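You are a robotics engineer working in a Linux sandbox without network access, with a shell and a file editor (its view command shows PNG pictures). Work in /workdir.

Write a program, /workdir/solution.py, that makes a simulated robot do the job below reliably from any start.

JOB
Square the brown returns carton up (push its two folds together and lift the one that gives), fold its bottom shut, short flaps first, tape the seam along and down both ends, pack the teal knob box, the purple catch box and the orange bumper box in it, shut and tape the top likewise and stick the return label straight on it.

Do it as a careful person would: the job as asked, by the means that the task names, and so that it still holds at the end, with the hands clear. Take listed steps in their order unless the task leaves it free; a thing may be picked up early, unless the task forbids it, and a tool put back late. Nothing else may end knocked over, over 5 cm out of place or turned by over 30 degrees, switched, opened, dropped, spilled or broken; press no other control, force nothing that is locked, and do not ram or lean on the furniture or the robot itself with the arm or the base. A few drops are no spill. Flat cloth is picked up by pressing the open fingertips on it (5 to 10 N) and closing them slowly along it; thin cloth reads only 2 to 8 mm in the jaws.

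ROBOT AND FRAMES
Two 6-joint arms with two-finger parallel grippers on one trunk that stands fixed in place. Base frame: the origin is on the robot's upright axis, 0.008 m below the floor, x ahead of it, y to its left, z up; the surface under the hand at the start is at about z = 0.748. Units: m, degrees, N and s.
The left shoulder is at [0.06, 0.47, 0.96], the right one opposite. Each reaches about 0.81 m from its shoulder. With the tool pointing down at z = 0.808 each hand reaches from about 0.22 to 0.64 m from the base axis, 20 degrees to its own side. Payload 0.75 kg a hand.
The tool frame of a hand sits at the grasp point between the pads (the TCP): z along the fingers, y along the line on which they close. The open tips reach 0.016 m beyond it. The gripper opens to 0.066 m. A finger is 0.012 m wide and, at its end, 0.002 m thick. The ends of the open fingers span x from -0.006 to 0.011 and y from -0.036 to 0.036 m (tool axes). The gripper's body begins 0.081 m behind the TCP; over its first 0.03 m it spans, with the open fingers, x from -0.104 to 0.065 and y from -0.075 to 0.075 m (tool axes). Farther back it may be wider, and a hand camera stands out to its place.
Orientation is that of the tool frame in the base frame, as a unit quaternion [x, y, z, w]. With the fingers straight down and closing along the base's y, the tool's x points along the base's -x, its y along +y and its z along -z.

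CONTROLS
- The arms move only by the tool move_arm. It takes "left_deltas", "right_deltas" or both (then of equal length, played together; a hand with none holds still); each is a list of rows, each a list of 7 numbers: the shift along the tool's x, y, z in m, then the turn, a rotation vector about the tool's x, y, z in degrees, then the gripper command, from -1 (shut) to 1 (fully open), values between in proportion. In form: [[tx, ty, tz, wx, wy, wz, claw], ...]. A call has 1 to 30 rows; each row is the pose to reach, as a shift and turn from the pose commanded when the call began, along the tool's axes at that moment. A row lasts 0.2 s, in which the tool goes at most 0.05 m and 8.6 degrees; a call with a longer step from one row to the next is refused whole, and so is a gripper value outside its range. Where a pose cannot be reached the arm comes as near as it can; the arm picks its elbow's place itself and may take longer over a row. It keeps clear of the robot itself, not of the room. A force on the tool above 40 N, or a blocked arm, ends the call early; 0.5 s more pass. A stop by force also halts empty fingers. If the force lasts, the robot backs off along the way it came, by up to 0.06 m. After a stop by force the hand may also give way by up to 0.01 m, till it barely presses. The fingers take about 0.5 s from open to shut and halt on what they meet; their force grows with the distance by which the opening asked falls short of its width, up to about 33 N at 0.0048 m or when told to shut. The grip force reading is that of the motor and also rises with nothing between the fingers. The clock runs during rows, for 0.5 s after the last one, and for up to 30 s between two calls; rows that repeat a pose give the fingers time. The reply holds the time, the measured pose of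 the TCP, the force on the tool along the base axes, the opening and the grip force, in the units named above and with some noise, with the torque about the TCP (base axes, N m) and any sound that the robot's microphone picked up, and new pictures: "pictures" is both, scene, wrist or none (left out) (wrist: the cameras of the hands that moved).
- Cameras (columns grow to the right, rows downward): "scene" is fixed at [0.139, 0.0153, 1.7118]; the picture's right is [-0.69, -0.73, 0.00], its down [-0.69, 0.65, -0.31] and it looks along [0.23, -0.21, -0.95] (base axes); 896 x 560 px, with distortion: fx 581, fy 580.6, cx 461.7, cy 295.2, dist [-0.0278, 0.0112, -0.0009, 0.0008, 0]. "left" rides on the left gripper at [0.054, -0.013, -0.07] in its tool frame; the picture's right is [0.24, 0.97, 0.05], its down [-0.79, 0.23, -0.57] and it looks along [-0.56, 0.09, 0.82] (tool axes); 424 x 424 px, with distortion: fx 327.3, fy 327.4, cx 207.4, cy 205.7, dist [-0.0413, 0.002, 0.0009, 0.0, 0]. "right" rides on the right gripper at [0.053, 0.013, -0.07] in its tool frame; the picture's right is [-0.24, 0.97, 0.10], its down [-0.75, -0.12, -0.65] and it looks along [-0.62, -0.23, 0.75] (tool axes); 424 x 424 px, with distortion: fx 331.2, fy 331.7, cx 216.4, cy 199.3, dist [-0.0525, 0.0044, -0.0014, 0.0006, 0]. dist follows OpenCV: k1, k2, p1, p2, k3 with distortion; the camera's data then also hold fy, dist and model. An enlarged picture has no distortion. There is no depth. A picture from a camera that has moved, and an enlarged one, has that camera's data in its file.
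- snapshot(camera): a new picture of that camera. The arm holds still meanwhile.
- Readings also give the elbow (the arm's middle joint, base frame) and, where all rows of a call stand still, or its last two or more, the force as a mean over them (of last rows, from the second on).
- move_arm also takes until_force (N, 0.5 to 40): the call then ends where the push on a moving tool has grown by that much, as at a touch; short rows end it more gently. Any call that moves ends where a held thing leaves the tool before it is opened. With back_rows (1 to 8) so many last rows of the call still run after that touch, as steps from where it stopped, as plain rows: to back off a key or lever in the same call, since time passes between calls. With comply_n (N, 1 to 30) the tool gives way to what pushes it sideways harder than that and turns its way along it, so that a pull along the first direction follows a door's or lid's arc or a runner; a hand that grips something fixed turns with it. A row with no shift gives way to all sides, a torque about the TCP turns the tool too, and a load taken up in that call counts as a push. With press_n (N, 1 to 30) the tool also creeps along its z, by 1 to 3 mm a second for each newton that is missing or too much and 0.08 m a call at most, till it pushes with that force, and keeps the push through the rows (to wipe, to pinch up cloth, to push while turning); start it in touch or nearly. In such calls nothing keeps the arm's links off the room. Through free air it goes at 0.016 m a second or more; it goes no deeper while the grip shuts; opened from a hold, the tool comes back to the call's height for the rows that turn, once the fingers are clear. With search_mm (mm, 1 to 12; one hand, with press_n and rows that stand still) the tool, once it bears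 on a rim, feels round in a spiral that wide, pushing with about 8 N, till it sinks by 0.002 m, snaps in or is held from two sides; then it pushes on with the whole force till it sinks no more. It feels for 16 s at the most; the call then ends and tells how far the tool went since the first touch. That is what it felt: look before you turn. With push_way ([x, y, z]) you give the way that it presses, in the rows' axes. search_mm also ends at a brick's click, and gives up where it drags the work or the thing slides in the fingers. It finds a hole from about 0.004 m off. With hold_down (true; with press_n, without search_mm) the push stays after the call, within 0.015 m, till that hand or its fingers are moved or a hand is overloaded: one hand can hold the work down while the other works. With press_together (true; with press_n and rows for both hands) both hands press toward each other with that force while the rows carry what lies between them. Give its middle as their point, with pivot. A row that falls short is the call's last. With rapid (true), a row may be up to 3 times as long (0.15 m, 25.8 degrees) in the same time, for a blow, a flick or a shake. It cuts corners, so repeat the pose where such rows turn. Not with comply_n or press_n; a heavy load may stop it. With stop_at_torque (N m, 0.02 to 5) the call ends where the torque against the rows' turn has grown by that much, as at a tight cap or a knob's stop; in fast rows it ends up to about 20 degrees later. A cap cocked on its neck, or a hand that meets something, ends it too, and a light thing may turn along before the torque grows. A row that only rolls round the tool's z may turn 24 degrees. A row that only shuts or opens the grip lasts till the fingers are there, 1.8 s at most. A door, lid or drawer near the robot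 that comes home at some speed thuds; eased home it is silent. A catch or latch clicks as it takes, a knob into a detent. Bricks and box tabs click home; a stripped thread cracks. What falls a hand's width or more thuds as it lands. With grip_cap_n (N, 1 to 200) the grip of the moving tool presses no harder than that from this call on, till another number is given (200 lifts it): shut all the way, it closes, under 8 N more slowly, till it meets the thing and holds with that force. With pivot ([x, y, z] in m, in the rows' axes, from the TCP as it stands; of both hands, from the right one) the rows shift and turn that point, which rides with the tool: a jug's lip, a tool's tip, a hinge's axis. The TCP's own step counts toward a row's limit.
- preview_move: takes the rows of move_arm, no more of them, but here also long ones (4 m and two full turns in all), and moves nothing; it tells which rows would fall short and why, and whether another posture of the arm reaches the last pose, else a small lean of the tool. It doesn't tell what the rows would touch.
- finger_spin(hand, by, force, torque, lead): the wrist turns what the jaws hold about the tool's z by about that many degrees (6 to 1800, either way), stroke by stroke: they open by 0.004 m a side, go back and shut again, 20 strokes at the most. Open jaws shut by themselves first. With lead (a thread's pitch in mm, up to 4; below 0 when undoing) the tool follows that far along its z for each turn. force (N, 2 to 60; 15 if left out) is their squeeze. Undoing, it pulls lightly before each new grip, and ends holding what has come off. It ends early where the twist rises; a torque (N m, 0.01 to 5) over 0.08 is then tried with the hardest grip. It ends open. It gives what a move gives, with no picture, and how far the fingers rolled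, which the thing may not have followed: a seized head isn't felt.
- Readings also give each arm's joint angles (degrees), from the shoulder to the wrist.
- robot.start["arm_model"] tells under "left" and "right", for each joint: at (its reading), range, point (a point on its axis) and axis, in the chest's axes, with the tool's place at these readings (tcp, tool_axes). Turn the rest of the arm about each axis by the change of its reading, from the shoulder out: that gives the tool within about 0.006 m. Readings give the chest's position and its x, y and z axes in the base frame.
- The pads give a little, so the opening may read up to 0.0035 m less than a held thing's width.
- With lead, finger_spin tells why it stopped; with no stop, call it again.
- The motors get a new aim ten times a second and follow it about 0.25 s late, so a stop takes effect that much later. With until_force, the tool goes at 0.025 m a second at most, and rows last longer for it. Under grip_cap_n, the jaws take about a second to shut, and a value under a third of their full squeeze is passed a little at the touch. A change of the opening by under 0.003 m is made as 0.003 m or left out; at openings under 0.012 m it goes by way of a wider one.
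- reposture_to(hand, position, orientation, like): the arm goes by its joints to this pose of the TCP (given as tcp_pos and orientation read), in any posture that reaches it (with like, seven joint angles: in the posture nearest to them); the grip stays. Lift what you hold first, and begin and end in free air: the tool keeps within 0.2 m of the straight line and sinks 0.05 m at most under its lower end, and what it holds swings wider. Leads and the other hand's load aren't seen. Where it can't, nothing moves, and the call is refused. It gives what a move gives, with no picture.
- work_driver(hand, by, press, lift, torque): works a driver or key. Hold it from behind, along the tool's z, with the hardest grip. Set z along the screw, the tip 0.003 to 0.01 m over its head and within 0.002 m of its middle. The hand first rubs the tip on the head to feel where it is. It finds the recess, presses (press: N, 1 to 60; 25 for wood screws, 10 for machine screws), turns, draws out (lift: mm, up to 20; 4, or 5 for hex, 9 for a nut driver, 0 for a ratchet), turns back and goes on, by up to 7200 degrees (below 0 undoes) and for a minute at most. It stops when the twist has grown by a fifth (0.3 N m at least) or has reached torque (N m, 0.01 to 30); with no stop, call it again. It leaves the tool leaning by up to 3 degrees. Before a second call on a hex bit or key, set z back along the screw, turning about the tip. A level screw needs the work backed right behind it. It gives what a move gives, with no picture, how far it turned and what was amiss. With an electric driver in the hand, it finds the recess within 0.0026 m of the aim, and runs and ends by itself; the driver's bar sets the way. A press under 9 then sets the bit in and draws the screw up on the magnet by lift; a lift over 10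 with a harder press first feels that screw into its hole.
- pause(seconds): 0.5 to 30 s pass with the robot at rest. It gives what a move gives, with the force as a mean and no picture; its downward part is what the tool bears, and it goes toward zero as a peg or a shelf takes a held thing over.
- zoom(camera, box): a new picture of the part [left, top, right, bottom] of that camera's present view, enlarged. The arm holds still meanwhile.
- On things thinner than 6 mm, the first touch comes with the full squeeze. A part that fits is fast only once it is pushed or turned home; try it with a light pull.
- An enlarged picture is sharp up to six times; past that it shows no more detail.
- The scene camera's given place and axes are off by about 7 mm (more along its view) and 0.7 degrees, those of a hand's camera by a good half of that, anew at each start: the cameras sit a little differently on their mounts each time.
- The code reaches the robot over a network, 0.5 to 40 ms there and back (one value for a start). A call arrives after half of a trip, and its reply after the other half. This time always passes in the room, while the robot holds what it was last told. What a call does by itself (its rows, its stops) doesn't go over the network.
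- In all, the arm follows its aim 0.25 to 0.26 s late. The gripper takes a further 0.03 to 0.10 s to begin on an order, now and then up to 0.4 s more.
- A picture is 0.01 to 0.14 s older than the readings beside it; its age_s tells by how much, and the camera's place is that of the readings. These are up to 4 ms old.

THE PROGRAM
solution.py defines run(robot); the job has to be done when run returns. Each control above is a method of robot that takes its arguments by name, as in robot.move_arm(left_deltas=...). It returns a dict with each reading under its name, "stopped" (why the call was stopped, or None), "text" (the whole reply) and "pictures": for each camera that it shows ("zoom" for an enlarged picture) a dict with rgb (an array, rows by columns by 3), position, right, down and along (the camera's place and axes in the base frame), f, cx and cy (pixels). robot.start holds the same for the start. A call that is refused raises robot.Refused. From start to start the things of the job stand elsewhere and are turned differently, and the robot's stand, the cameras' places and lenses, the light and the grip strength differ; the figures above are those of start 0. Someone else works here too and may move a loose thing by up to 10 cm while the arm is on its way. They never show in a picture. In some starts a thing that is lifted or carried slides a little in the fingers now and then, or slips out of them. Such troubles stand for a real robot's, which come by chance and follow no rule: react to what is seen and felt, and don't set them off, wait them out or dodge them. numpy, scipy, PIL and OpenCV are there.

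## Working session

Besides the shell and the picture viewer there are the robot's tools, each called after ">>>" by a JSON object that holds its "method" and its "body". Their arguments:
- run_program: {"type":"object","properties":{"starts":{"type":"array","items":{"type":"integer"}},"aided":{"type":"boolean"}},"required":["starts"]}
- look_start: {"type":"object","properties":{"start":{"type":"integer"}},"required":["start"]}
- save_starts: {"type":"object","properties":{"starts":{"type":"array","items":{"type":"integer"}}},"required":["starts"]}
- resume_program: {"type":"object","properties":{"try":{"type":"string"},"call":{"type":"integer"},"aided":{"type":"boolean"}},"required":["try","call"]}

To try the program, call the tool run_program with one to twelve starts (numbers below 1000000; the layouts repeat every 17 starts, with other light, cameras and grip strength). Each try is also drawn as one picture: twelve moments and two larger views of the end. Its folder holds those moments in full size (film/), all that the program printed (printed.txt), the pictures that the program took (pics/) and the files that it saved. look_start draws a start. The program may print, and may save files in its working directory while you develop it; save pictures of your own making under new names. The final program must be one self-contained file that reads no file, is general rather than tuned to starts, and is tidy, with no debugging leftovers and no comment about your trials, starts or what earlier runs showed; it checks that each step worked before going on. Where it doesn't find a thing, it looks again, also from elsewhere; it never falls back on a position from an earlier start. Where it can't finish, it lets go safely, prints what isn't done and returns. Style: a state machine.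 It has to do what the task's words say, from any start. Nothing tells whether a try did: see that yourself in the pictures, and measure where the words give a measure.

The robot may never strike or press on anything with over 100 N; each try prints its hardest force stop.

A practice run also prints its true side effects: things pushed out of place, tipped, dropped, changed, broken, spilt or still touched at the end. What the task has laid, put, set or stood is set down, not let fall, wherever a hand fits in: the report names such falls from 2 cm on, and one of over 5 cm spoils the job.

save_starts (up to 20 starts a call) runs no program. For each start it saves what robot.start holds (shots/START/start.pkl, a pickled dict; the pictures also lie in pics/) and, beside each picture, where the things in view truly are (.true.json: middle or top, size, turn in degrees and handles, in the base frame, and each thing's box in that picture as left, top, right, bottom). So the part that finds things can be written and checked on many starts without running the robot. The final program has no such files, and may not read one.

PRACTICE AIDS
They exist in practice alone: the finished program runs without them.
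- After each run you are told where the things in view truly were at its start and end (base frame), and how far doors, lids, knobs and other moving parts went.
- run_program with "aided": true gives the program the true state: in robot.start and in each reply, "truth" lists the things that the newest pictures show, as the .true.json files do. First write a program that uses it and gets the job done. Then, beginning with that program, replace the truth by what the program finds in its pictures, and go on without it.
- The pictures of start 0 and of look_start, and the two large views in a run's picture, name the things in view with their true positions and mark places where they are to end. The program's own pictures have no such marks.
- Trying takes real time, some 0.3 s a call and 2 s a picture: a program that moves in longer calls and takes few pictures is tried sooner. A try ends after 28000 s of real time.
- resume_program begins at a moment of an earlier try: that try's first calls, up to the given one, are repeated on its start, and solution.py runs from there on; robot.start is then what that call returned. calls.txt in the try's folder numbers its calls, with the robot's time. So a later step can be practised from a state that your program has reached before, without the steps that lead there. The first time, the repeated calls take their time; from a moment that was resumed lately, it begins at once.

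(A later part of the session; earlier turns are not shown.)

```bash
cd /workdir && cat src/p6_bench.py
```

```text
# ---------------------------------------------------------------- the opened carton

CARTON, TABLE = "carton", "table"
LYING, BOTTOM_UP, UPRIGHT = 90, 0, 180  # its postures, by its roll about its length
FAR_END, LEFT_SIDE, NEAR_END, RIGHT_SIDE = SIDES = range(4)  # a quarter turn apart
SHORT_FLAPS, LONG_FLAPS = [FAR_END, NEAR_END], [RIGHT_SIDE, LEFT_SIDE]
END_FACE = HALF_LENGTH + BOARD
TAPE_HALF = vec(END_FACE, 0.024, 0.0003)


class Carton:
    """The opened carton: x, y, yaw, table height, corner angle and its four upper flaps' angles.

    While it lies on a long wall, x and y are those of that wall's middle.
    """

    def __init__(self, posture, params, taped=False):
        self.posture, self.params, self.taped = posture, params, taped
        self.yaw, self.corner, self.flaps = params[2], params[4], params[5:]
        self.along, self.across = heading(self.yaw), heading(self.yaw + 90)
        self.centre, self.axes = pose_of(params)
        if posture == LYING:
            self.axes = self.axes @ turn(0, 90)
            self.centre += BOARD * Z + HALF_WIDTH * self.axes @ heading(self.corner)
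        else:
            self.centre += (HALF_HEIGHT + BOARD / 2 + FLAP * (posture == BOTTOM_UP)) * Z

    def with_params(self, params):
        return Carton(self.posture, params, self.taped)

    def with_flaps(self, sides, angle):
        return self.with_params(np.r_[self.params[:5], np.where(np.isin(SIDES, sides), angle, self.flaps)])

    def part_way(self, other, share):
        """The carton as it is, on a share of the way to another's place."""
        return self.with_params(np.r_[(self.params + share * (other.params - self.params))[:3], self.params[3:]])

    def toward(self, other, share, height):
        """The centre, at a height, and the yaw on a share of the way to another's place."""
        x, y, yaw = self.part_way(other, share).params[:3]
        return vec(x, y, height), yaw

    def top(self, along=0.0, across=0.0, up=0.0):
        """A point, from the middle of the upper face as it is when shut."""
        return self.centre + self.axes @ vec(along, across, up + HALF_HEIGHT + BOARD / 2)

    def footprint(self, spare=0.02):
        """The space that it takes up when standing, with some to spare."""
        return Slab(self.centre, self.axes, vec(END_FACE + spare, HALF_WIDTH + spare, 0.2))

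    def hinge(self, side):
        """The middle of an upper flap's crease, and axes whose x points out of the carton."""
        if side in LONG_FLAPS:
            middle, axes, height = HALF_WIDTH * heading(self.corner + 90 * side - 90), turn(2, 90 * side), HALF_HEIGHT
        else:
            middle, axes = HALF_LENGTH * heading(90 * side), turn(2, self.corner + 90 * side - 90)
            height = HALF_HEIGHT - BOARD
        return self.centre + self.axes @ (middle + axes @ vec(BOARD / 2, 0, height)), self.axes @ axes

    def outline(self):
        parts = [sheet_outline(Slab(self.top(up=0.002), self.axes, TAPE_HALF), (9, 2))] * self.taped
        for side in SIDES:
            hinge, axes = self.hinge(side)
            short = side in SHORT_FLAPS
            length, height, count = (HALF_WIDTH, HALF_HEIGHT - BOARD, 9) if short else (HALF_LENGTH, HALF_HEIGHT, 11)
            flap, bent = vec(BOARD / 2, length - BOARD * short, FLAP / 2), axes @ turn(1, -self.flaps[side])
            wall = Slab(hinge - height * axes[:, 2], axes, vec(BOARD / 2, length, height))
            parts += [slab_outline(wall, (0, count * (self.posture == UPRIGHT), 6)),
                      slab_outline(Slab(hinge + FLAP / 2 * bent[:, 2], bent, flap), (0, count, 7))]
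            if self.posture != UPRIGHT:
                parts.append(slab_outline(Slab(hinge - (2 * height + FLAP / 2) * axes[:, 2], axes, flap), (0, count, 4)))
        return assemble(parts)

    @property
    def slabs(self):
        return self.outline.slabs

    @property
    def looseness(self):
        """What a mishap may have changed in its shape."""
        if self.taped:
            return {}
        return {"corners": range(15, 125, 5)} if self.posture == LYING else {"flaps": np.flatnonzero(self.flaps < FOLDED)}

    def sighted(self, views, others, flaps=(), corners=()):
        """The carton as the views show it, and how well they do (0: not at all).

        The flaps named may be at any angle, and its corner angle any of those given.
        """
        fitter = Fitter(lambda params: self.with_params(params).outline, views, others)
        leeway = vec(0.01, 0.01, 4, 0, 3, *[3 * (self.posture != LYING and not self.taped)] * 4)

        def swept(params, index, values):
            return fitter.search([np.r_[params[:index], value, params[index + 1:]] for value in values], blur=0.002)[0]

        def settled(params):
            for side in flaps:
                params = swept(params, 5 + side, range(-12, 115, 3))
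            return fitter.refine(params, leeway)

        starts = [np.r_[self.params[:4], corner, self.flaps] for corner in corners or [self.corner]]
        fit = settled(fitter.locate(starts, leeway, 0.024, (-3, 0, 3)) if corners else fitter.refine(self.params, leeway))
        for radius, turns, step in ((0.01, (-3, 0, 3), 0.003), (0.03, (-8, -4, 0, 4, 8), 0.005), (0.14, range(-36, 37, 4), 0.008)):
            squared = [np.r_[fit[:4], 90, fit[5:]]] * bool(abs(fit[4] - 90) > 5)
            other = fitter.locate([fit, *squared], leeway, radius, turns, step, 2)
            if fitter.support(other) > fitter.support(fit) + fitter.doubt(other):
                fit = settled(other)
        LOG("carton", fit, fitter.support(fit))
        return self.with_params(fit), fitter.support(fit) * (fitter.support(fit) > 0.18)


# ---------------------------------------------------------------- the bench

SURVEY_JOINTS = {
    LEFT: [(-60, 15, 107, 77, 42, 29), (-53, 12, 93, 13, 60, -63), (-40, 9, 110, -44, 31, -23),
           (-14, -10, 139, -84, 29, -105), (-31, 29, 60, -59, 60, -119), (-17, 28, 62, -53, 76, -13),
           (-10, 2, 114, -37, 82, -2)],
    RIGHT: [(22, -23, 142, -52, 29, -72), (51, 25, 97, -82, 75, -54), (41, 18, 89, -9, 61, 67),
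            (14, 14, 78, 45, 61, 120), (35, 24, 72, 16, 67, 33), (5, 20, 81, 59, 87, -2),
            (10, -30, 150, 78, 39, -5)]}


def block(low, high):
    return Slab((vec(*low) + high) / 2, np.eye(3), (vec(*high) - low) / 2)


def easiest(choices, *ratings):
    """The first choice that is easy by all ratings, else the first whose worst rating is about the best; with that rating."""
    best, best_ease = None, -np.inf
    for choice in choices:
        ease, to_beat = np.inf, best_ease + 0.04
        for rate in ratings:
            if ease > to_beat:
                ease = min(ease, rate(choice))
        if ease > to_beat:
            best, best_ease = choice, ease
        if best_ease >= 0.6:
            break
    return best, best_ease


def alike(params, other, leeway=1):
    """Whether two places of a thing are much the same."""
    return np.linalg.norm((params - other)[:3] / (0.02, 0.02, 10)) < leeway


def bearing(hand, point):
    """The azimuth of a point from a hand's shoulder."""
    return azimuth_of(point - SHOULDER[hand])


class Bench:
    """What is known of the table and the things on it, and the looking that keeps it true."""

    def __init__(self, mover):
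        self.mover, self.eyes = mover, Eyes(mover)
        self.things = things_of_the_job()
        self.table = self.edge = self.own_area = None
        self.views = []  # of the latest look
        self.rivals = []  # how else the carton may have ended up, should the present step go wrong
        mover.obstacles["unknown"] = [block((0.1, -1, 0), (1.3, 1, 0.86)), block((0.6, -1, 0), (1.3, 1, 1))]

    def others(self, *names):
        return [slab for other in self.things if other not in names for slab in self.mover.obstacles.get(other, [])]

    def room(self, slabs, names):
        """The least gap between some slabs and the things named."""
        points = np.vstack([self.things[name].outline.points for name in names])
        return min(distance_to(slab, points).min() for slab in slabs)

    def box_ease(self, slabs):
        """Rates a space as easy if no box is in it, else as fairly so, since boxes can be moved."""
        return 0.61 - 0.08 * sum(self.room(slabs, [name]) < 0.002 for name in BOXES)

    def note(self, name, thing=None):
        """Records where a thing now is."""
        self.things[name] = thing or self.things[name]
        self.mover.obstacles[name] = self.things[name].slabs
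        if name == CARTON:
            self.mover.obstacles.pop(FLAT, None)

    def survey(self, attempt):
        """Looks at the table from all round, calibrates the arms and cameras and finds the things.

        Each further attempt adds views from other places to those of the last one.
        """
        views = self.views = self.views[-17:]
        aside = 8 * sin(80 * attempt) * vec(1, 0, 0, 0, 0, 1)
        for pair in zip(*SURVEY_JOINTS.values()):
            self.mover.travel(hold=2, **{h: [Waypoint(*forward(h, aside + q), OPEN)] for h, q in zip(HANDS, pair)})
            views += [self.eyes.wrist(hand) for hand in HANDS]
        self.park()
        views += [self.eyes.scene(vec(0.47, y, 0.75), 0.29) for y in (0.22, -0.1, -0.42)]
        self.table = table_height(self.eyes.calibrate(views))
        DUMP("survey", views)
        for name, thing in self.things.items():
            thing.params = None
            if not thing.find(views, self.table, self.others(name)):
                raise Setback(f"the {name} was not found")
            self.note(name)
        foot, facing = self.things[GUIDE].pose
        self.edge = min(table_edge(views, self.table, self.others(GUN)), foot[0] - 0.33,
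                        *(self.things[name].outline.points[:, 0].min() for name in BOXES))
        corners = np.vstack([thing.outline.points[:, :2] for thing in self.things.values()])
        self.own_area = cv2.convexHull(np.vstack([corners, corners * (0, 1) + (self.edge, 0)]).astype(np.float32))
        border = max(self.things[name].params[1] for name in BOXES) + 0.06
        self.mover.obstacles[TABLE] = [block((0.15, -1, 0), (1.3, 1, self.table))]
        self.mover.obstacles["unknown"] = [
            placed(Slab(LEAFLET.centre - 0.05 * LEAFLET.axes[:, 2], LEAFLET.axes, vec(0.15, 0.25, 0.05)), foot, facing),
            block((0.15, border, 0), (1.3, 1, self.table + 0.03)),
            block(self.things[LABEL].pose[0] + (-0.03, 0.08, 0), (1.3, 1, self.table + 0.08)),
            block(foot + (-0.05, 0.55, 0), (1.3, 1, self.table + 0.27)),
            block((foot[0] + 0.2, -1, 0), (1.3, 1, self.table + 0.3))]

    def park(self, hands=HANDS):
        """Folds arms back to where they hide least of the table from the scene camera."""
        spots = level_grid((0.28, -0.6), (0.76, 0.36), 0.75, 0.05)
        goals = {}
        for hand in hands:
            arm = self.mover.arms[hand]
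            choices = [vec(waist * MIRROR[hand][0], -35, 125, 0, 80, 0) for waist in range(0, -121, -20)]
            q = min(choices, key=lambda q: behind_balls(self.eyes.overview.place, spots, *arm.balls(q)).sum())
            if rows_apart(q, arm.q) > 2:
                goals[hand] = [Waypoint(*forward(hand, q), arm.claw, bend=1)]
        self.mover.travel(**goals)

    def watch(self, target, hands=HANDS, aside=0, facing=Z):
        """Draws hands back to where their cameras show a place on a face and they hardly hide it."""
        around = target + level_grid((-0.12, -0.12), (0.13, 0.13), 0, 0.04)
        goals = {}
        for hand in hands:
            arm = self.mover.arms[hand]

            def cost(waypoint):
                slant = max(0.55 - unit(waypoint.place + waypoint.axes @ CAMERA_PLACE - target) @ facing, 0)
                q = inverse(hand, waypoint.place, waypoint.axes)
                hidden = behind_balls(self.eyes.overview.place, around, *arm.balls(q)).mean()
                return 2 * hidden + 3 * slant + abs((q - arm.q) / JOINT_STEP).max() / 60 - self.mover.ease(hand, [waypoint])

            choices = []
            for swing, pitch, distance in itertools.product((-35, -15, 5, 25), (36, 48, 60), (0.3, 0.4, 0.5)):
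                azimuth = bearing(hand, target) - MIRROR[hand][0] * (swing + aside)
                axes = aim(azimuth, pitch + 34)
                choices.append(Waypoint(target - distance * aim(azimuth, pitch)[:, 2] - axes @ CAMERA_PLACE, axes, OPEN))
            if self.mover.ease(hand, best := [min(choices, key=cost)]) > 0:
                goals[hand] = best
        self.mover.travel(hold=2, **goals)

    def middle(self, name):
        thing = self.things[name]
        return thing.top() if name == CARTON else np.mean([slab.centre for slab in thing.slabs], axis=0)

    def glance(self, name, hands, **loose):
        """Whether a thing is found in what the scene camera and some hands' cameras now show."""
        thing = self.things[name]
        views = [self.eyes.scene(self.middle(name), 0.3 if name in (FLAT, CARTON, GUN) else 0.2)]
        self.views = views = views + [self.eyes.wrist(hand) for hand in hands]
        DUMP(name.split()[0], views, thing=thing.params, posture=getattr(thing, "posture", None), taped=getattr(thing, "taped", None), others=self.others(name), loose=loose)
        if name == CARTON:
            thing, support = thing.sighted(views, self.others(name), **loose)
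        else:
            support = thing.find(views, self.table, self.others(name))
        if support:
            self.note(name, thing)
        return support > 0

    def look(self, name, hands=HANDS, step_back=False, **loose):
        """Sees where a thing now is; from other places too, where the present views fail or surprise."""
        known, expected = self.things[name], self.things[name].params
        for attempt in range(step_back, 4):
            if attempt > step_back:
                hands = self.mover.empty(HANDS)
            if attempt:
                self.watch(self.middle(name), hands, (0, 0, -20, 20)[attempt])
            if self.glance(name, hands, **loose) and (attempt or alike(self.things[name].params, expected)):
                return self.things[name]
            known.params = expected
            self.note(name, known)
        raise Setback(f"the {name} was not found")

    def approach(self, name, plan, watching=()):
        """Brings the hands to the start of a plan, made anew as long as the thing is seen to have moved.

        `plan` gives a list of waypoints for each hand; the last such plan is returned.
        A hand that has no part in it is parked, unless it is watching.
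        """
        paths = plan()
        for _ in range(4):
            self.park(self.mover.empty(set(HANDS) - {*paths, *watching}))
            self.mover.travel(hold=2, **paths)
            expected, last_paths = self.things[name].params, paths
            found = self.look(name, self.mover.empty([*paths, *watching])).params
            paths = plan()
            if all(self.mover.arms[hand].ready_for(path) for hand, path in paths.items()):
                return paths
            if alike(found, expected, 0.15):
                return last_paths
        raise Setback(f"the {name} does not stay in one place")

    def find_carton(self):
        """Looks which of its possible postures the carton has after a mishap."""
        guesses = [self.things[CARTON], *self.rivals] if CARTON in self.things else self.rivals
        if not guesses:
            return
        hands, middle = self.mover.empty(HANDS), guesses[-1].centre
        self.watch(middle, hands)
        views = [self.eyes.scene(middle, 0.35), *map(self.eyes.wrist, hands)]
        others = self.others(CARTON, FLAT)
        carton, support = max((guess.sighted(views, others, **guess.looseness) for guess in guesses), key=lambda fit: fit[1])
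        flat = self.things[FLAT]
        if guesses[0].posture == LYING and not guesses[0].taped and flat.find(views, self.table, others) > support:
            self.things.pop(CARTON, None)
            self.mover.obstacles.pop(CARTON, None)
            self.note(FLAT)
        else:
            require(support, "the carton was not found")
            self.note(CARTON, carton)
        self.rivals = []

    def lift(self, hand, cargo, height):
        """Makes sure that a hand has got hold of a thing, and lifts it."""
        self.mover.arms[hand].cargo = cargo
        self.mover.check_hold(hand)
        del self.mover.obstacles[cargo.name]
        start = self.mover.arms[hand].waypoint
        rises = ([moved(start, 0.015 * Z), moved(start, 0.035 * Z + by), moved(start, height * Z + by)]
                 for by in [NOUGHT] + [0.025 * heading(way) for way in range(0, 360, 45) if cargo.name in BOXES])
        self.mover.go(0.08, **{hand: easiest(rises, lambda path: self.mover.ease(hand, path[2:]))[0]})
        self.mover.check_hold(hand)

    def free_hands(self):
        """Sets the carton down, notes what has been dropped, and takes the hands up out of the work."""
        mover = self.mover
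        carrying = [hand for hand in HANDS if mover.arms[hand].cargo.name == CARTON and mover.holding(hand)]
        if carrying:
            mover.let_down(carrying)
        for hand, arm in mover.arms.items():
            mover.anchor(hand)
            name = arm.cargo.name
            if name and not mover.holding(hand):
                if name != CARTON:
                    place, axes = arm.pose
                    self.things[name].params = np.r_[(place + axes @ arm.cargo.centre)[:2], self.things[name].params[2:]]
                arm.cargo = EMPTY
                self.note(name)
            if arm.cargo is EMPTY:
                mover.shift(**{hand: 0.008 * Z})
                mover.grip(hand, OPEN if mover.opening(hand) > 0.001 else SHUT, grip_cap_n=200)
        for hand, arm in mover.arms.items():
            backs = [moved(arm.waypoint, 0.005 * Z - by * arm.pose[1][:, 2] * (arm.cargo is EMPTY)) for by in (0.05, 0.02)]
            rises = [[back, moved(back, up * Z)] for back in backs for up in (0.01, 0.03, 0.07, 0.12, 0.17)]
            if mover.clearance(hand, arm.q) < SAFE_GAP:
                mover.go(0.08, **{hand: easiest(rises, lambda path: mover.ease(hand, path[1:]))[0]})
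```

```bash
cd /workdir && cat src/p8_boxes.py; cat ed.py; cat exp/dev.py; cat src/harness.py
```

```text
# ---------------------------------------------------------------- moving and packing the boxes

# A hold on a box: the hand's azimuth from the box's length, its pitch and its lean to the side.
TABLE_HOLDS = [(end, pitch, sway) for sway in (0, 9, -9, 16, -16) for pitch in (90, 80, 70, 55) for end in (0, 180)]
PACKING_HOLDS = [(0, 65, 0), (180, 65, 0)]
PACKED_END = 0.048  # along the carton; a box beyond it would keep the far flap from being creased
FINGER_ROOM = 0.007  # between two packed boxes
BOX_LIFT = 0.048  # that takes a box clear of the others
HAND_ROOM = 0.05  # between the carton and a box, for that to be picked up


def box_waypoint(box, hold, params=None):
    """The open hand astride a box, a little beyond its middle if it leans."""
    body, = box.model(box.params if params is None else params).slabs
    end, pitch, sway = hold
    local = (body.half[0] - 0.032) * (pitch < 70) * heading(end) + (body.half[2] - 0.015) * Z
    return Waypoint(body.centre + body.axes @ local, body.axes @ aim(end, pitch) @ turn(0, sway), OPEN)


def box_path(box, hold, height, params=None, claw=OPEN):
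    astride = box_waypoint(box, hold, params)._replace(claw=claw)
    return [moved(astride, height * Z), moved(astride, 0.03 * Z), astride]


def hold_ease(mover, hand, box, hold, params=None):
    astride = box_waypoint(box, hold, params)
    return min(mover.ease(hand, [astride], (box.name, TABLE, FLAT, "unknown")) + 0.3,
               mover.ease(hand, [moved(astride, 0.02 * Z), moved(astride, 0.08 * Z)], (box.name,)))


def packing_hold(mover, box, params=None):
    """The right hand's easiest hold for packing a box, and how easy it is."""
    return easiest(PACKING_HOLDS, lambda hold: hold_ease(mover, RIGHT, box, hold, params))


def pick_box(bench, hand, box, choose_hold):
    """Grips a box and lifts it just clear of the others."""
    mover = bench.mover
    bench.approach(box.name, lambda: {hand: box_path(box, choose_hold(), 0.06)})
    hold = choose_hold()
    require(hold_ease(mover, hand, box, hold) > -0.1, f"the {box.name} has come to lie out of the {hand} hand's reach")
    astride, (body,) = box_waypoint(box, hold), box.slabs
    mover.travel(**{hand: box_path(box, hold, 0.06)})
    mover.go(0.05, 2, **{hand: [moved(astride, 0.03 * Z), astride]})
    mover.grip(hand, SHUT, 6, grip_cap_n=14)
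    centres = body.centre + np.outer((-0.6, 0, 0.6), body.half[0] * body.axes[:, 0])
    local = (centres - astride.place) @ astride.axes
    box.hold = hold
    bench.lift(hand, Cargo(box.name, 2 * body.half[1], 1, np.c_[local, [0.03] * 3], local[1]), BOX_LIFT)


def set_box_down(bench, hand, box, params):
    """Lowers the held box to where `params` have it, and rises clear of it."""
    mover = bench.mover
    down = box_waypoint(box, box.hold, params)._replace(claw=SHUT)
    mover.check_hold(hand)
    mover.go(0.06, 2, **{hand: [moved(down, BOX_LIFT * Z), down]})
    TRACE(mover, bench, True, down.place)
    require(mover.error(hand)[2] < 0.017, f"the {box.name} has come down on something")
    mover.check_hold(hand)
    mover.grip(hand, claw_for(mover.opening(hand) + 0.006), 3, grip_cap_n=200)
    mover.arms[hand].cargo, box.params = EMPTY, params
    bench.note(box.name)
    mover.shift(0.08, **{hand: BOX_LIFT * Z})


def free_spot(bench, box, suits):
    """The nearest free spot for a box that `suits` rates as good, the hand to take it there, and how easy that is."""
    mover = bench.mover
    neighbours = bench.others(box.name, GUN) + [grown(slab, 0.04) for slab in bench.things[GUN].slabs]
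    pick_ease = {(hand, hold): hold_ease(mover, hand, box, hold) for hold in TABLE_HOLDS for hand in HANDS}
    ways = [way for way, ease in pick_ease.items() if ease > min(max(pick_ease.values()) - 0.3, 0.4)]

    def best_way(params):
        return easiest(ways, lambda way: hold_ease(mover, way[0], box, way[1], params))

    def room(params):
        origin, axes = pose_of(params)
        points = origin + level_grid((-1, -1), (1.1, 1.1), 0, 0.4).reshape(-1, 3) * box.slabs[0].half @ axes.T
        inside = min(cv2.pointPolygonTest(bench.own_area, (float(x), float(y)), True) for x, y, _ in points[::5])
        return min(1 + inside / 0.03, (points[:, 0].min() - bench.edge) / 0.01,
                   min(distance_to(slab, np.vstack([points, points + 0.075 * Z])).min() for slab in neighbours) / 0.012)

    spots = level_grid((-0.21, -0.45), (0.28, 0.22), 0, 0.015).reshape(-1, 3)
    moves = sorted(((*spot[:2], by, 0, 0) for spot in spots for by in range(-90, 91, 30)),
                   key=lambda move: math.hypot(move[0], move[1], move[2] / 2000))
    goal, ease = easiest((box.params + move for move in moves), room, suits, lambda params: best_way(params)[1])
    return goal, best_way(goal)[0][0], ease


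def shift_box(bench, box, suits, least_ease=0.1):
    """Moves a box to the nearest free spot that `suits` rates as good; returns whether there is one."""
    mover = bench.mover
    goal, hand, ease = free_spot(bench, box, suits)
    LOG("shift", box.name, goal - box.params, ease, [hand])
    if ease < least_ease:
        return False
    pick_box(bench, hand, box, lambda: easiest(TABLE_HOLDS, lambda hold: hold_ease(mover, hand, box, hold),
                                               lambda hold: hold_ease(mover, hand, box, hold, goal))[0])
    mover.travel(**{hand: box_path(box, box.hold, BOX_LIFT, goal, SHUT)})
    set_box_down(bench, hand, box, goal)
    return True


def clear_boxes(bench, slabs, names=BOXES):
    """Moves every box named that reaches into the slabs out of them, if possible to either side of the work."""
    for name in names:
        box = bench.things[name]

        def suits(params):
            gap = min(distance_to(slab, box.model(params).points).min() for slab in slabs)
            return min(0.3 + gap / 0.02, 0.4 if -0.37 < params[1] < -0.04 else 1)

        if name in bench.mover.obstacles and suits(box.params) < 0.3 and not shift_box(bench, box, suits):
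            handed_on = shift_box(bench, box, lambda params: packing_hold(bench.mover, box, params)[1])
            require(handed_on and shift_box(bench, box, suits), f"there is no free spot for the {name}")


def put_box_back(bench, hand):
    box = bench.things[bench.mover.arms[hand].cargo.name]
    bench.mover.travel(**{hand: box_path(box, box.hold, BOX_LIFT, claw=SHUT)})
    set_box_down(bench, hand, box, box.params)


def slot_for(bench, box, aside=1):
    """The held box in the carton: the first two lie across its floor, `aside` of the middle, the third on top of them."""
    carton = bench.things[CARTON]
    teal, purple = (bench.things[name].slabs[0].half for name in (TEAL, PURPLE))
    along, up = {TEAL: (PACKED_END - teal[1], 0.003), PURPLE: (PACKED_END - 2 * teal[1] - FINGER_ROOM - purple[1], 0.007),
                 ORANGE: (-0.002, 2 * teal[2] + 0.003)}[box.name]
    middle = carton.top(aside * along, HALF_WIDTH - 0.009 - box.slabs[0].half[0])
    return vec(*middle[:2], carton.yaw + 90 - box.hold[0], bench.table + 2 * BOARD + up, box.params[4])


def entry_path(bench, box):
    """The way of the held box down the carton's middle, where the hand passes between the flaps' edges."""
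    carton, slot = bench.things[CARTON], slot_for(bench, box, aside=0)
    down = box_waypoint(box, box.hold, slot)._replace(claw=SHUT)
    to_rim = carton.top(up=FLAP) - pose_of(slot)[0]
    return [moved(down, to_rim + 0.025 * Z), moved(down, to_rim - 0.02 * Z), moved(down, (to_rim[2] - 0.05) * Z),
            moved(down, BOX_LIFT * Z)]


def pack_box(bench, box):
    mover = bench.mover

    def handy(params=None):
        return packing_hold(mover, box, params)[1]

    def inside():
        return distance_to(bench.things[CARTON].footprint(0), box.pose[0]) < 0

    if inside():  # it has slipped out of the fingers there, and lies in the carton unless it is seen beside it
        with contextlib.suppress(Setback):
            bench.look(box.name, step_back=True)
        if inside():
            return
    if handy() < 0.5 and not shift_box(bench, box, handy, 0.25):
        later = BOXES[BOXES.index(box.name) + 1:]
        in_the_way = {name: mover.obstacles.pop(name) for name in later}
        body, = box.model(free_spot(bench, box, handy)[0]).slabs
        mover.obstacles.update(in_the_way)
        clear_boxes(bench, [grown(body, 0.015)], later)
        require(shift_box(bench, box, handy), f"there is no free spot for the {box.name}")
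    pick_box(bench, RIGHT, box, lambda: packing_hold(mover, box)[0])
    bench.look(CARTON, [LEFT], step_back=True)
    way_in = bench.approach(CARTON, lambda: {RIGHT: entry_path(bench, box)}, [LEFT])[RIGHT]
    mover.go(0.06, 2, right=way_in[:2])
    require(mover.error(RIGHT)[2] < 0.012, f"the {box.name} does not go into the carton")
    mover.go(0.06, right=way_in[2:])
    bench.glance(CARTON, [LEFT])
    set_box_down(bench, RIGHT, box, slot_for(bench, box))
    mover.go(0.08, right=[waypoint._replace(claw=mover.arms[RIGHT].claw) for waypoint in way_in[::-1]])


def sub(f,*pairs):
    import glob
    f=glob.glob(f'/workdir/src/{f}_*.py')[0] if not f.endswith('.py') else f
    s=open(f).read()
    for a,b in zip(pairs[::2],pairs[1::2]):
        if s.count(a)!=1: print('!! count',s.count(a),f,repr(a[:70])); continue
        s=s.replace(a,b)
    open(f,'w').write(s)
def put(f,text):
    "replace the def/class (same indent and name) by text"
    import glob,re
    f=glob.glob(f'/workdir/src/{f}_*.py')[0]; s=open(f).read(); text=text.strip('\n')+'\n'
    ind,kind,name=re.match(r'( *)(def|class) (\w+)',text).groups()
    m=list(re.finditer(rf'^{ind}{kind} {name}\b.*\n(?:(?:\n*{ind} +.*\n))*',s,re.M))
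    if len(m)!=1: return print('!! put',len(m),name)
    open(f,'w').write(s[:m[0].start()]+text+s[m[0].end():])
def cut(f,name,ind=''):
    import glob,re
    f=glob.glob(f'/workdir/src/{f}_*.py')[0]; s=open(f).read()
    s,n=re.subn(rf'^{ind}(def|class) {name}\b.*\n(?:(?:\n*{ind} +.*\n))*\n*','',s,flags=re.M)
    if n!=1: print('!! cut',n,name)
    open(f,'w').write(s)
if __name__=='__main__':
    import sys,re,glob
    s=''.join(open(f).read() for f in sorted(glob.glob('/workdir/src/p[0-9]*.py')))
    for name in sys.argv[1:]:
        for m in re.finditer(rf'^( *)(?:def|class) {name}\b.*\n(?:(?:\n*\1 +.*\n))*',s,re.M): print(m.group(0))
_sb = Job.set_back
def _sb2(job, state, e):
    LOG('FAIL', '<'.join(f.name for f in traceback.extract_tb(e.__traceback__)[:0:-1] if f.name not in ('play', '_play2', 'require')), repr(e)[:150]); job.bench.eyes.scene(vec(0.42, -0.15, 0.8), 0.4); LOG('T')
    if not isinstance(e, (Setback, job.mover.robot.Refused)): LOG(traceback.format_exc()[-400:]); return State.DONE
    return _sb(job, state, e)
Job.set_back = _sb2
def run(robot):
    robot = Spy(robot)
    if STATE: tag, job = RESTORE(robot); state = State[tag]
    else: job, state = Job(robot), State.SURVEY
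    for _ in range(170):
        SAVE(state.name, job)
        if state.name in (STOP, 'DONE'): break
        state = job.advance(state)
    LOG('TODO', job.to_do)
def print(*a): LOG('PRINT', *a)


# ======== DEV HARNESS
import pickle, time, json, traceback, base64, zlib, io
np.set_printoptions(precision=3, suppress=True, linewidth=220)
_log = open('log.txt', 'w'); _T = {'t': 0, 'n': 0, 'truth': {}, 'views': 0, 'w0': time.time()}
def LOG(*a):
    _log.write(f"[{_T['n']} {_T['t']:.0f}] " + ' '.join(f'{x:.3g}' if isinstance(x, (float, np.floating)) else '(' + ' '.join(f'{v:.3f}' if abs(v) < 2 and v else f'{v:.0f}' for v in x.ravel()) + ')' if isinstance(x, np.ndarray) else str(x) for x in a) + (TELL(a) if a[0] in ('carton', 'find', 'T') else '') + '\n'); _log.flush()
def TELL(a):
    T = _T['truth']; o = []
    if a[0] == 'find':
        t = T.get({FLAT: 'c', GUN: 'red tape gun'}.get(a[1], a[1]))
        return f" | {t['centre']} {t['yaw']}" if t else ''
    for k, t in T.items():
        if 'now' in t and k[:2] == 'c ' and abs(t['now']) > 1.5 and 'back wall' not in k and 'right wall' not in k: o.append(''.join(w[0] for w in k.split()[1:3]).upper() + f"={t['now']:.0f}")
        elif k == 'c': o.append(f"{t['centre']} y{t['yaw']} t{t['tilt']}")
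    return ' | ' + ' '.join(sorted(o)) if o else ''
def TRACE(mover, bench, shot=False, at=None):
    e = [((mover.true_pose(h)[0] - mover.arms[h].pose[0]) * 1000).round() + 0.0 for h in HANDS]
    if shot: bench.eyes.scene((mover.true_pose(LEFT)[0] + mover.true_pose(RIGHT)[0]) / 2 if at is None else at, 0.25)
    g, c, o = _T['truth'].get('red tape gun'), _T['truth'].get('c'), []
    if shot and g and c and mover.arms[RIGHT].cargo.name == GUN:
        k = bench.things[CARTON]; yaw = k.yaw + wrap(c['yaw'] - k.yaw, 180); al, ac = heading(yaw), heading(yaw + 90)
        mid = c['centre'] + ac * 0.0768 * np.sign((k.centre - c['centre']) @ ac) + 0.0525 * Z
        u = unit(vec(*g['centre']) - g['handles'][0]); v = unit(np.cross(u, ac)); rol = g['centre'] + 0.1295 * u - 0.0755 * v - mid
        p, ax = mover.true_pose(RIGHT); nom = (p + ax @ HELD_GUN.nose - k.top()) @ k.axes; tr = vec(rol @ al, rol @ ac, rol[2])
        o = ['ROL', str((tr * 1000).round().astype(int).tolist()).replace(' ', ''), 'd', str(((tr - nom) * 1000).round().astype(int).tolist()).replace(' ', ''), f"lean{math.degrees(math.atan2(u @ al, -u[2])) - 10.4:.0f} t{g['tilt']} w{mover.opening(RIGHT) * 1000:.1f} g{mover.reading['right_grasp_force']:.0f}"]
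    LOG('T' if shot else 't', *[str(x.astype(int).tolist()).replace(' ','') for x in e], *o)
class Spy:
    def __init__(s, r):
        s._r = r; s.Refused = r.Refused; s.start = r.start; s.note(r.start)
    def note(s, r):
        _T['t'] = r.get('time_s', _T['t'])
        if r.get('truth'): _T['truth'] = {**_T['truth'], **{t['name'].replace('brown returns carton', 'c').strip(): t for t in r['truth']}}
        if 'left_tcp_pos' in r:
            with open('readings.txt', 'a') as f: f.write(json.dumps([_T['n']] + [r.get(h + k) for h in HANDS for k in ('_tcp_pos', '_force', '_gripper_width')], default=list) + '\n')
        ex = {k: v for k, v in r.items() if not k.startswith(('left_', 'right_', 'chest')) and 'allow' not in k and 'taken' not in k and 'times;' not in k and k not in ('text', 'pictures', 'truth', 'time_s', 'arm_model', 'stops so far') and v is not None}
        if ex: LOG('  !!', ex)
        return r
    def __getattr__(s, name):
        def call(**k):
            _T['n'] += 1
            if name in ('move_arm', 'pause'): _T['truth'] = {}
            return s.note(getattr(s._r, name)(**k))
        return call
def DUMP(tag, views, **extra):
    out = []
    for v in views:
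        d = dict(v.__dict__); d['fields'] = {}; d['rgb'] = cv2.imencode('.png', v.rgb)[1]; out.append(d)
    if 'others' in extra: extra['others'] = [tuple(s) for s in extra['others']]
    pickle.dump((out, extra), open(f"look_{_T['n']:03d}_{tag}.pkl", 'wb'))
_view = Eyes.view
def _view2(s, *a):
    v = _view(s, *a); v.truth = _T['truth']; return v
Eyes.view = _view2
class _P(pickle.Pickler):
    def persistent_id(s, o):
        if isinstance(o, Spy): return ('robot',)
        if o is EMPTY: return ('g', 'EMPTY')
        if isinstance(o, type) and globals().get(o.__name__) is o: return ('g', o.__name__)
        if isinstance(o, Thing): return ('thing', o.name, o.params)
        if isinstance(o, np.ndarray) and (o.dtype == np.uint8 or o.dtype == np.float32 and o.size > 10000): return ('img', o.shape)
class _U(pickle.Unpickler):
    def persistent_load(s, k):
        if k[0] == 'robot': return s.robot
        if k[0] == 'g': return globals()[k[1]]
        if k[0] == 'img': return np.zeros(k[1], np.uint8)
        t = things_of_the_job()[k[1]]; t.params = k[2]; return t
def SAVE(tag, obj):
    with open(f"state_{_T['n']:03d}.pkl", 'wb') as f: _P(f).dump((_T['n'], tag, obj))
    LOG('==== STATE', tag)
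def RESTORE(robot):
    u = _U(io.BytesIO(zlib.decompress(base64.b64decode(STATE)))); u.robot = robot; _T['n'], tag, obj = u.load(); return tag, obj
_S = []
def SPOT(*a):
    if a: return _S.append(float(a[0]))
    o = _S.copy(); _S.clear(); return o
_play = Mover.play
def _play2(s, steps, *a, **k):
    _play(s, steps, *a, **k)
    if 'left_moment' in s.reading:
        with open('kp.txt', 'a') as f:
            for h in steps:
                p, ax = s.arms[h].sent; qr = s.read_joints(h)
                f.write(json.dumps([h, nearest(inverse(h, p + TIPS_PAST_TCP * ax[:, 2], ax), qr), qr, s.reading[h + '_force'], s.reading[h + '_moment'], _T['n']], default=list) + '\n')
Mover.play = _play2
```

```bash
cd /workdir && ls runs | tail -12; cat F; W=170 ./F 415 535 620 | cut -c1-190; cat sim.py
```

```text
093_start315
093_start316
094_start215
094_start246
094_start301
094_start302
094_start312
094_start315
094_start407
094_start412
094_start413
094_start415
#!/bin/bash
# F start from to : terse log lines
W=${W:-230} ./G $1 $2 $3 | sed 's/ t90//; s/^\[\([0-9]*\) [0-9]*\]/\1/; s/  !! {.heard.://; s/\.0\b//g' | grep -v "!! {'stopped"; echo
538 find orange bumper box (.399 .071 55 .737 .990) .62 | [.404 .069 .751] -125
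545 carton (.422 -.171 -41 .737 93 -.047 6 -.543 1.160) .301 | BB=90 FB=90 FT=3 LB=90 LW=88 [.474 -.113 .789] y-41
548 carton (.422 -.172 -41 .737 91 2 4 -3 1.404) .325 | BB=90 BT=2 FB=90 FT=3 LB=90 LW=88 [.474 -.113 .789] y-41
552 carton (.422 -.173 -41 .737 92 .230 4 -2 1.912) .332 | BB=90 BT=2 FB=90 FT=3 LW=88 RB=90 [.474 -.113 .789] y-41
554 T [1,2,-1] [-1,0,2] | BB=90 BT=2 FB=90 FT=3 LB=90 LW=88 RB=90 [.474 -.113 .789] y-41
557 == FOLD_SHORT
561 carton (.420 -.172 -41 .737 92 .244 3 -.933 3) .371 | BB=90 BT=2 FB=90 FT=3 LW=88 RB=90 [.474 -.113 .789] y-41
562   hover (.002 -.002 -.001) -1
564 T [-1,1,-2] [1,-2,-1] | BB=90 BT=2 FB=90 FT=3 LB=90 RB=90 [.474 -.113 .789] y-41
566 T [-1,1,-2] [14,-19,10] | BB=90 BT=2 FB=90 FT=3 LW=88 RB=90 RT=2 [.462 -.107 .789] y-42
567 FAIL go<fold_flap<fold_short ('the move was stopped: stopped in row 7 (right hand): the force on the tool passed its limit at 50 N (the readings are from after
568 T | BB=90 BT=2 FB=90 FT=3 LW=88 RB=90 [.459 -.104 .789] y-42
568 == RECOVER
579 carton (.406 -.161 -43 .737 92 3 5 -3 1.279) .326 | BT=2 FT=3 LB=90 LW=88 [.459 -.104 .789] y-42
579 == SET_IN_PLACE
579 == FOLD_SHORT
583 carton (.404 -.160 -42 .737 92 1.280 3 -.956 3) .351 | BB=90 BT=2 FB=90 FT=3 LW=88 RB=90 [.459 -.104 .789] y-42
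584   hover (-.002 .001 -.001) -1
586 T [-2,1,-1] [-1,0,-2] | BB=90 BT=2 FB=90 FT=3 LB=90 RB=90 [.459 -.104 .789] y-42
588 T [-2,1,-1] [12,-16,10] | BB=90 BT=2 FB=90 FT=3 LB=90 RB=90 RT=2 [.446 -.095 .789] y-44
589 FAIL go<fold_flap<fold_short ('the move was stopped: stopped in row 7 (right hand): the force on the tool passed its limit at 51 N (the readings are from after
590 T | BB=90 BT=2 FB=90 FT=3 LW=88 RB=90 [.445 -.095 .789] y-44
590 == RECOVER
601 carton (.391 -.151 -44 .737 93 3 5 -3 .826) .335 | BT=2 FT=3 LB=90 LW=88 [.445 -.095 .789] y-44
601 == SET_IN_PLACE
605 carton (.391 -.150 -44 .737 92 .426 5 -1.667 .591) .274 | BT=2 FT=3 LB=90 LW=88 RB=90 [.445 -.095 .789] y-44
609 T [-2,-1,1] [-6,0,1] | BB=90 FB=90 FT=3 LB=90 LW=88 RB=90 [.454 -.106 .789] y-43
611 T [-3,-1,1] [-6,1,1] | BB=90 FB=90 FT=3 LB=90 LW=88 RB=90 [.466 -.114 .789] y-41
616 carton (.415 -.173 -41 .737 91 1.414 5 -3 1.385) .335 | BB=90 BT=2 FT=3 LW=88 [.467 -.114 .789] y-41
616 == SET_IN_PLACE
616 == FOLD_SHORT
620 carton (.414 -.172 -40 .737 92 1.366 3 -.760 2) .367 | BB=90 BT=2 FB=90 FT=3 LW=88 RB=90 [.467 -.114 .789] y-41

# offline kinematic stand-in: sim.bench(k) gives a Bench for layout k whose looks change nothing
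exec(open('/workdir/off.py').read())
def DUMP(*a,**k): pass
def TRACE(*a,**k): pass
def SAVE(*a): pass
class Fake:
    Refused=type('Refused',(Exception,),{})
    def __init__(s):
        s.q={h:vec(-20*MIRROR[h][0],-35,125,0,80,0) for h in HANDS}; s.pose={h:forward(h,s.q[h]) for h in HANDS}; s.pose={h:(p-0.016*R[:,2],R) for h,(p,R) in s.pose.items()}; s.w={h:0.066 for h in HANDS}; s.t=0; s.warn=[]; s.mover=None; s.q3=180
        s.start=dict(s.read(),pictures=pickle.load(open('/workdir/shots/0/start.pkl','rb'))['pictures'])
    def read(s):
        r={'text':'','stopped':None,'heard':'rip, rip, rip, rip, rip'}
        for h,(p,R) in s.pose.items(): r.update({h+'_tcp_pos':p,h+'_orientation':Rotation.from_matrix(R).as_quat(),h+'_gripper_width':s.w[h],h+'_grasp_force':21,h+'_joint angles':np.insert(s.q[h]*MIRROR[h],2,0)})
        return r
    def reposture_to(s,**k): return s.read()
    def pause(s,seconds): s.t+=seconds; return s.read()
    def move_arm(s,**k):
        for h in HANDS:
            p0,R0=s.pose[h]
            for row in k.get(h+'_deltas',[]):
                n=len(k[h+'_deltas']); p,R=p0+R0@row[:3],R0@to_matrix(row[3:6]); pp,RR=s.pose[h]
                if np.linalg.norm(p-pp)>0.05 or angle_between(R,RR)>8.6: s.warn.append(f'ROW {h} {np.linalg.norm(p-pp):.3f} {angle_between(R,RR):.1f}')
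                s.pose[h]=p,R; s.w[h]=0.033*(row[6]+1); q=s.q[h]=nearest(inverse(h,p+0.016*R[:,2],R),s.q[h]); s.warn+=['LIMIT']*int(abs(q[3:]).max()>175.3 and 'LIMIT' not in s.warn); s.q3=min(s.q3,q[2])
        s.t+=0.5+0.2*n; g=s.mover.clearance(LEFT,s.mover.arms[LEFT].q,ignore=s.mover.obstacles)
        if g<0.005: s.warn.append(f'ARMS {g:.3f}')
        return s.read()
EDGE={0:.2,1:.28,2:.22,3:.19,4:.196,5:.252,6:.184,7:.308,9:.19,10:.328,12:.256,15:.224}
def bench(k):
    L=pickle.load(open(f'/workdir/cache/lay{k}.pkl','rb')); r=Fake(); m=r.mover=Mover(r)
    for h in HANDS: m.anchor(h)
    b=Bench(m); g=globals(); g['table_height']=lambda P:L[FLAT][3]; g['table_edge']=lambda *a:L.get('edge') or EDGE[k]
    def find(t,*a):
        if t.params is None: t.params=L[t.name]
        return True
    Mover.holding=lambda *a:True; Thing.find=find; Carton.sighted=lambda c,*a,**k:(c,1); Mover.error=lambda *a:NOUGHT
    Eyes.wrist=Eyes.scene=Eyes.calibrate=lambda *a:None
    b.survey(0); return b
LAYS=[k for k in range(17) if os.path.exists(f'/workdir/cache/lay{k}.pkl')]
def why(m,h,path,ignore=()):
    q=m.arms[h].postures(path); C,r=m.arms[h].balls(q,max(w.claw for w in path))
    G={n:min(((distance_to(s,C)-r).min(),np.unravel_index((distance_to(s,C)-r).argmin(),C.shape[:2])) for s in S) for n,S in m.obstacles.items() if n not in ignore}; n=min(G,key=G.get)
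    M=np.minimum(q-JOINT_LOW,JOINT_HIGH-q); i,j=np.unravel_index(M.argmin(),M.shape)
    return f"{h[0]}: q3 {q[:,2].min():.0f} q{j+1}={q[i,j]:.0f}@{i} {n[:5]} {G[n][0]*1000:.0f}@{G[n][1][0]}b{G[n][1][1]}"+(' WIND' if abs(np.diff(q,axis=0)).max(initial=0)>120 else '')
Mover.closing_in=lambda m:0
def plot(b,extra=(),title=''):
    im=np.full((330,600,3),255,np.uint8); px=lambda p:np.c_[(0.45-np.array(p)[...,1])*500,(0.8-np.array(p)[...,0])*500].astype(np.int32)
    def poly(s,c):
        P=s.centre+np.array(list(itertools.product((-1,1),repeat=3)))*s.half@s.axes.T; cv2.polylines(im,[cv2.convexHull(px(P))],True,c,1,cv2.LINE_AA)
    for n,S in b.mover.obstacles.items():
        for s in S: poly(s,{TEAL:(160,160,0),PURPLE:(200,0,160),ORANGE:(0,130,255),'unknown':(200,200,200),GUN:(0,0,200)}.get(n,(0,0,0)))
    for s in extra: poly(s,(0,180,0))
    cv2.polylines(im,[px(b.own_area[:,0])],True,(255,120,120),1); cv2.polylines(im,[px([(b.edge,-1),(b.edge,1)])],False,(0,80,120),1); cv2.putText(im,title,(5,20),0,0.6,(0,0,0)); return im
def state(path):
    import io
    class U(pickle.Unpickler):
        def persistent_load(s,k):
            if k[0]=='robot': return None
            if k[0]=='g': return globals()[k[1]]
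            if k[0]=='img': return np.zeros(k[1],np.uint8)
            t=things_of_the_job()[k[1]]; t.params=k[2]; return t
    return U(open(path,'rb')).load()[2]
def looks_bare(*a): return False
def sighted_label(b,up):
    x,y,z=label_hold(b.things[CARTON],up*LABEL_HOVER).place; return vec(x,y,b.things[CARTON].yaw,z,0,0)
def sight_gun(b): pass
_op=Mover.opening; Mover.opening=lambda m,h: 0.0233 if m.arms[h].cargo.name==GUN else _op(m,h)
Mover.push=lambda *a:20
```

```bash
cd /workdir && cat src/p1_geometry.py
```

```text
"""Erects, tapes, packs and labels the returns carton with two arms.

Lengths are in metres, angles in degrees and forces in newtons, all in the base frame.
A hand's pose is (place of its fingertips, rotation matrix); a waypoint adds the claw command.
"""
import contextlib
import enum
import functools
import itertools
import math
import re
from collections import Counter, namedtuple

import cv2
import numpy as np
from scipy.optimize import least_squares
from scipy.sparse import coo_matrix
from scipy.sparse.csgraph import connected_components, dijkstra
from scipy.spatial.transform import Rotation


class Setback(Exception):
    """A step did not have the effect that it should have."""


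# ---------------------------------------------------------------- geometry

X, Y, Z = np.eye(3)
Slab = namedtuple("Slab", "centre axes half")


def vec(*values):
    return np.array(values, float)


def limited(vector, length):
    return vector * length / max(np.linalg.norm(vector), length)


def unit(v):
    return v / np.linalg.norm(v, axis=-1, keepdims=True)


def sin(angle):
    return np.sin(np.radians(angle))


def cos(angle):
    return np.cos(np.radians(angle))


def wrap(angle, period=360):
    return (angle + period / 2) % period - period / 2


def heading(azimuth):
    return vec(cos(azimuth), sin(azimuth), 0)


def azimuth_of(v):
    return math.degrees(math.atan2(v[1], v[0]))


def turn(axis, angle):
    """Rotation about the x (0), y (1) or z (2) axis; an array of angles gives a stack."""
    i, j = (axis + 1) % 3, (axis + 2) % 3
    matrix = np.zeros(np.shape(angle) + (3, 3))
    matrix[..., axis, axis] = 1
    matrix[..., i, i] = matrix[..., j, j] = cos(angle)
    matrix[..., j, i] = sin(angle)
    matrix[..., i, j] = -matrix[..., j, i]
    return matrix


def to_vector(matrix):
    return Rotation.from_matrix(matrix).as_rotvec(degrees=True)


def to_matrix(vector):
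    return Rotation.from_rotvec(vector, degrees=True).as_matrix()


def angle_between(first, second):
    return math.degrees(math.acos(np.clip((np.sum(first * second) - 1) / 2, -1, 1)))


def aim(azimuth, pitch, roll=0):
    """Fingers toward an azimuth, `pitch` below level; without roll they close horizontally."""
    return turn(2, azimuth) @ turn(1, 90 + pitch) @ turn(2, roll)


def frame(along, closing):
    """Fingers along one direction, closing as nearly as possible along another."""
    z = unit(along)
    y = unit(closing - z * (closing @ z))
    return np.column_stack([np.cross(y, z), y, z])


def grown(slab, by):
    return slab._replace(half=slab.half + by)


def distance_to(slab, points):
    """Signed distance from points to a slab."""
    beyond = np.abs((points - slab.centre) @ slab.axes) - slab.half
    return np.linalg.norm(np.maximum(beyond, 0), axis=-1) + np.minimum(beyond.max(-1), 0)


# ---------------------------------------------------------------- arm model

LEFT, RIGHT = HANDS = ("left", "right")
SHOULDER = {LEFT: vec(0.06, 0.47, 0.96), RIGHT: vec(0.06, -0.47, 0.96)}
MIRROR = {LEFT: vec(-1, 1, 1, -1, 1, -1), RIGHT: np.ones(6)}
UPPER_ARM = vec(0.05955, 0, 0.3)
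FOREARM = 0.3
HAND_LENGTH = 0.2157
TIPS_PAST_TCP = 0.016
PAD_MIDDLE = vec(0.003, 0, 0)
CAMERA_PLACE = vec(0.054, 0, -0.086)
JOINT_LOW = vec(-170, -100, 42, -174, -102, -174)
JOINT_HIGH = vec(170, 68, 172, 174, 123, 174)
JOINT_STIFFNESS = vec(70, 265, 227, 78, 37, 10.4)  # N m per radian
SHOULDER_PLATE = Slab(vec(-0.12, 0, 0.73), np.eye(3), vec(0.3, 0.62, 0.105))

# Balls (x, y, z, radius) that cover the hand, in its axes and from its fingertips.
FINGER_BALLS = np.array([(0.002, 0.002, -0.007, 0.007), (0, 0.007, -0.024, 0.012),
                         (0, 0.012, -0.046, 0.018), (0, 0.012, -0.072, 0.026)])
BODY_BALLS = np.array([(0, y, -0.106, 0.026) for y in (-0.053, -0.02, 0.02, 0.053)]
                      + [(0, 0, z, 0.038) for z in (-0.145, -0.18, -0.216)]
                      + [(0.05, 0, -0.098, 0.022), (-0.05, 0, -0.145, 0.028),
                         (-0.098, 0, -0.138, 0.035)])
NO_BALLS = np.zeros((0, 4))


def chain(hand, q):
    """Elbow, wrist, forearm axes and hand axes for joint angles (or a stack of them)."""
    base = turn(2, q[..., 0])
    elbow = SHOULDER[hand] + base @ turn(1, q[..., 1]) @ UPPER_ARM
    forearm = base @ turn(1, q[..., 1] + q[..., 2] - 90)
    axes = forearm @ turn(0, q[..., 3]) @ turn(1, q[..., 4]) @ turn(0, q[..., 5]) @ turn(1, 90)
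    return elbow, elbow + FOREARM * forearm[..., 0], forearm, axes


def forward(hand, q):
    _, wrist, _, axes = chain(hand, q)
    return wrist + HAND_LENGTH * axes[..., 2], axes


def inverse(hand, place, axes):
    """Joint angles for a pose; out of reach, those of the stretched arm."""
    wrist = place - HAND_LENGTH * axes[:, 2] - SHOULDER[hand]
    upper, span = np.linalg.norm(UPPER_ARM), np.linalg.norm(wrist)
    kink = math.degrees(math.atan2(UPPER_ARM[0], UPPER_ARM[2]))

    def corner(a, b, opposite):
        return math.degrees(math.acos(np.clip((a * a + b * b - opposite ** 2) / (2 * a * b), -1, 1)))

    waist = azimuth_of(wrist)
    shoulder = math.degrees(math.acos(wrist[2] / span)) - corner(upper, span, FOREARM) - kink
    elbow = 180 - corner(upper, FOREARM, span) + kink
    rest = (turn(2, waist) @ turn(1, shoulder + elbow - 90)).T @ axes @ turn(1, -90)
    wrist_angles = np.degrees([math.atan2(rest[1, 0], -rest[2, 0]),
                               math.acos(np.clip(rest[0, 0], -1, 1)),
                               math.atan2(rest[0, 1], rest[0, 2])])
    return vec(waist, shoulder, elbow, *wrist_angles)


def other_wrist(q):
    """The joint angles that give the same pose with the wrist bent the other way."""
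    return wrap(q * (1, 1, 1, 1, -1, 1) + (0, 0, 0, 180, 0, 180))


def nearest(q, like):
    ways = like + wrap(np.array([q, other_wrist(q)]) - like)
    return ways[abs(ways - like).sum(1).argmin()]


def deflection(hand, q, point, force):
    """How far the soft joints must be aimed beyond q to exert a force at a point."""
    elbow, wrist, forearm, axes = chain(hand, q)
    directions = np.array([Z, forearm[:, 1], forearm[:, 1], forearm[:, 0],
                           forearm @ turn(0, q[3]) @ Y, axes[:, 2]])
    origins = np.array([SHOULDER[hand], SHOULDER[hand], elbow, wrist, wrist, wrist])
    return np.degrees(np.cross(directions, point - origins) @ force / JOINT_STIFFNESS)


def friction_lead(q, sense):
    """How far the joints must be aimed beyond q against their sag and friction."""
    forearm = turn(1, q[1] + q[2] - 90) @ turn(0, q[3])
    fingers = forearm @ turn(1, q[4]) @ X
    hand = 0.15 * np.cross(Z, fingers)
    elbow = 0.6 * forearm[0, 0] + 0.15 * fingers[0]
    load = vec(0, sin(q[1] + 11.2) + elbow, elbow, hand @ forearm[:, 0], hand @ forearm[:, 1], 0)
    friction = vec(0.13, 0.15, 0.25, 0.27, 0.3, 0.19) + vec(0, 0.61, 0.42, 0, 0, 0) * abs(load)
    return sense * friction - vec(0, 0.94, 0.66, 3.3, 2.3, 0) * load


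def hand_balls(claw):
    finger = FINGER_BALLS + vec(0, 0.0165 * (claw + 1), 0, 0)
    return np.vstack([finger, finger * vec(1, -1, 1, 1), BODY_BALLS])


def arm_balls(hand, q, claw, cargo=NO_BALLS):
    """Centres and radii of balls that cover an arm and what it holds."""
    elbow, wrist, _, axes = chain(hand, q)
    elbow, wrist = elbow[..., None, :], wrist[..., None, :]
    local = np.vstack([hand_balls(claw), cargo])
    knee = elbow - UPPER_ARM[0] * (turn(2, q[..., 0]) @ turn(1, q[..., 1]))[..., None, :, 0]
    share = np.linspace(0, 0.85, 6)[:, None]
    centres = [wrist + (local[:, :3] + HAND_LENGTH * Z) @ np.swapaxes(axes, -1, -2),
               elbow + share * (wrist - elbow), knee + share * (SHOULDER[hand] - knee)]
    return np.concatenate(centres, -2), np.r_[local[:, 3], [0.055, *[0.042] * 5] * 2]
```

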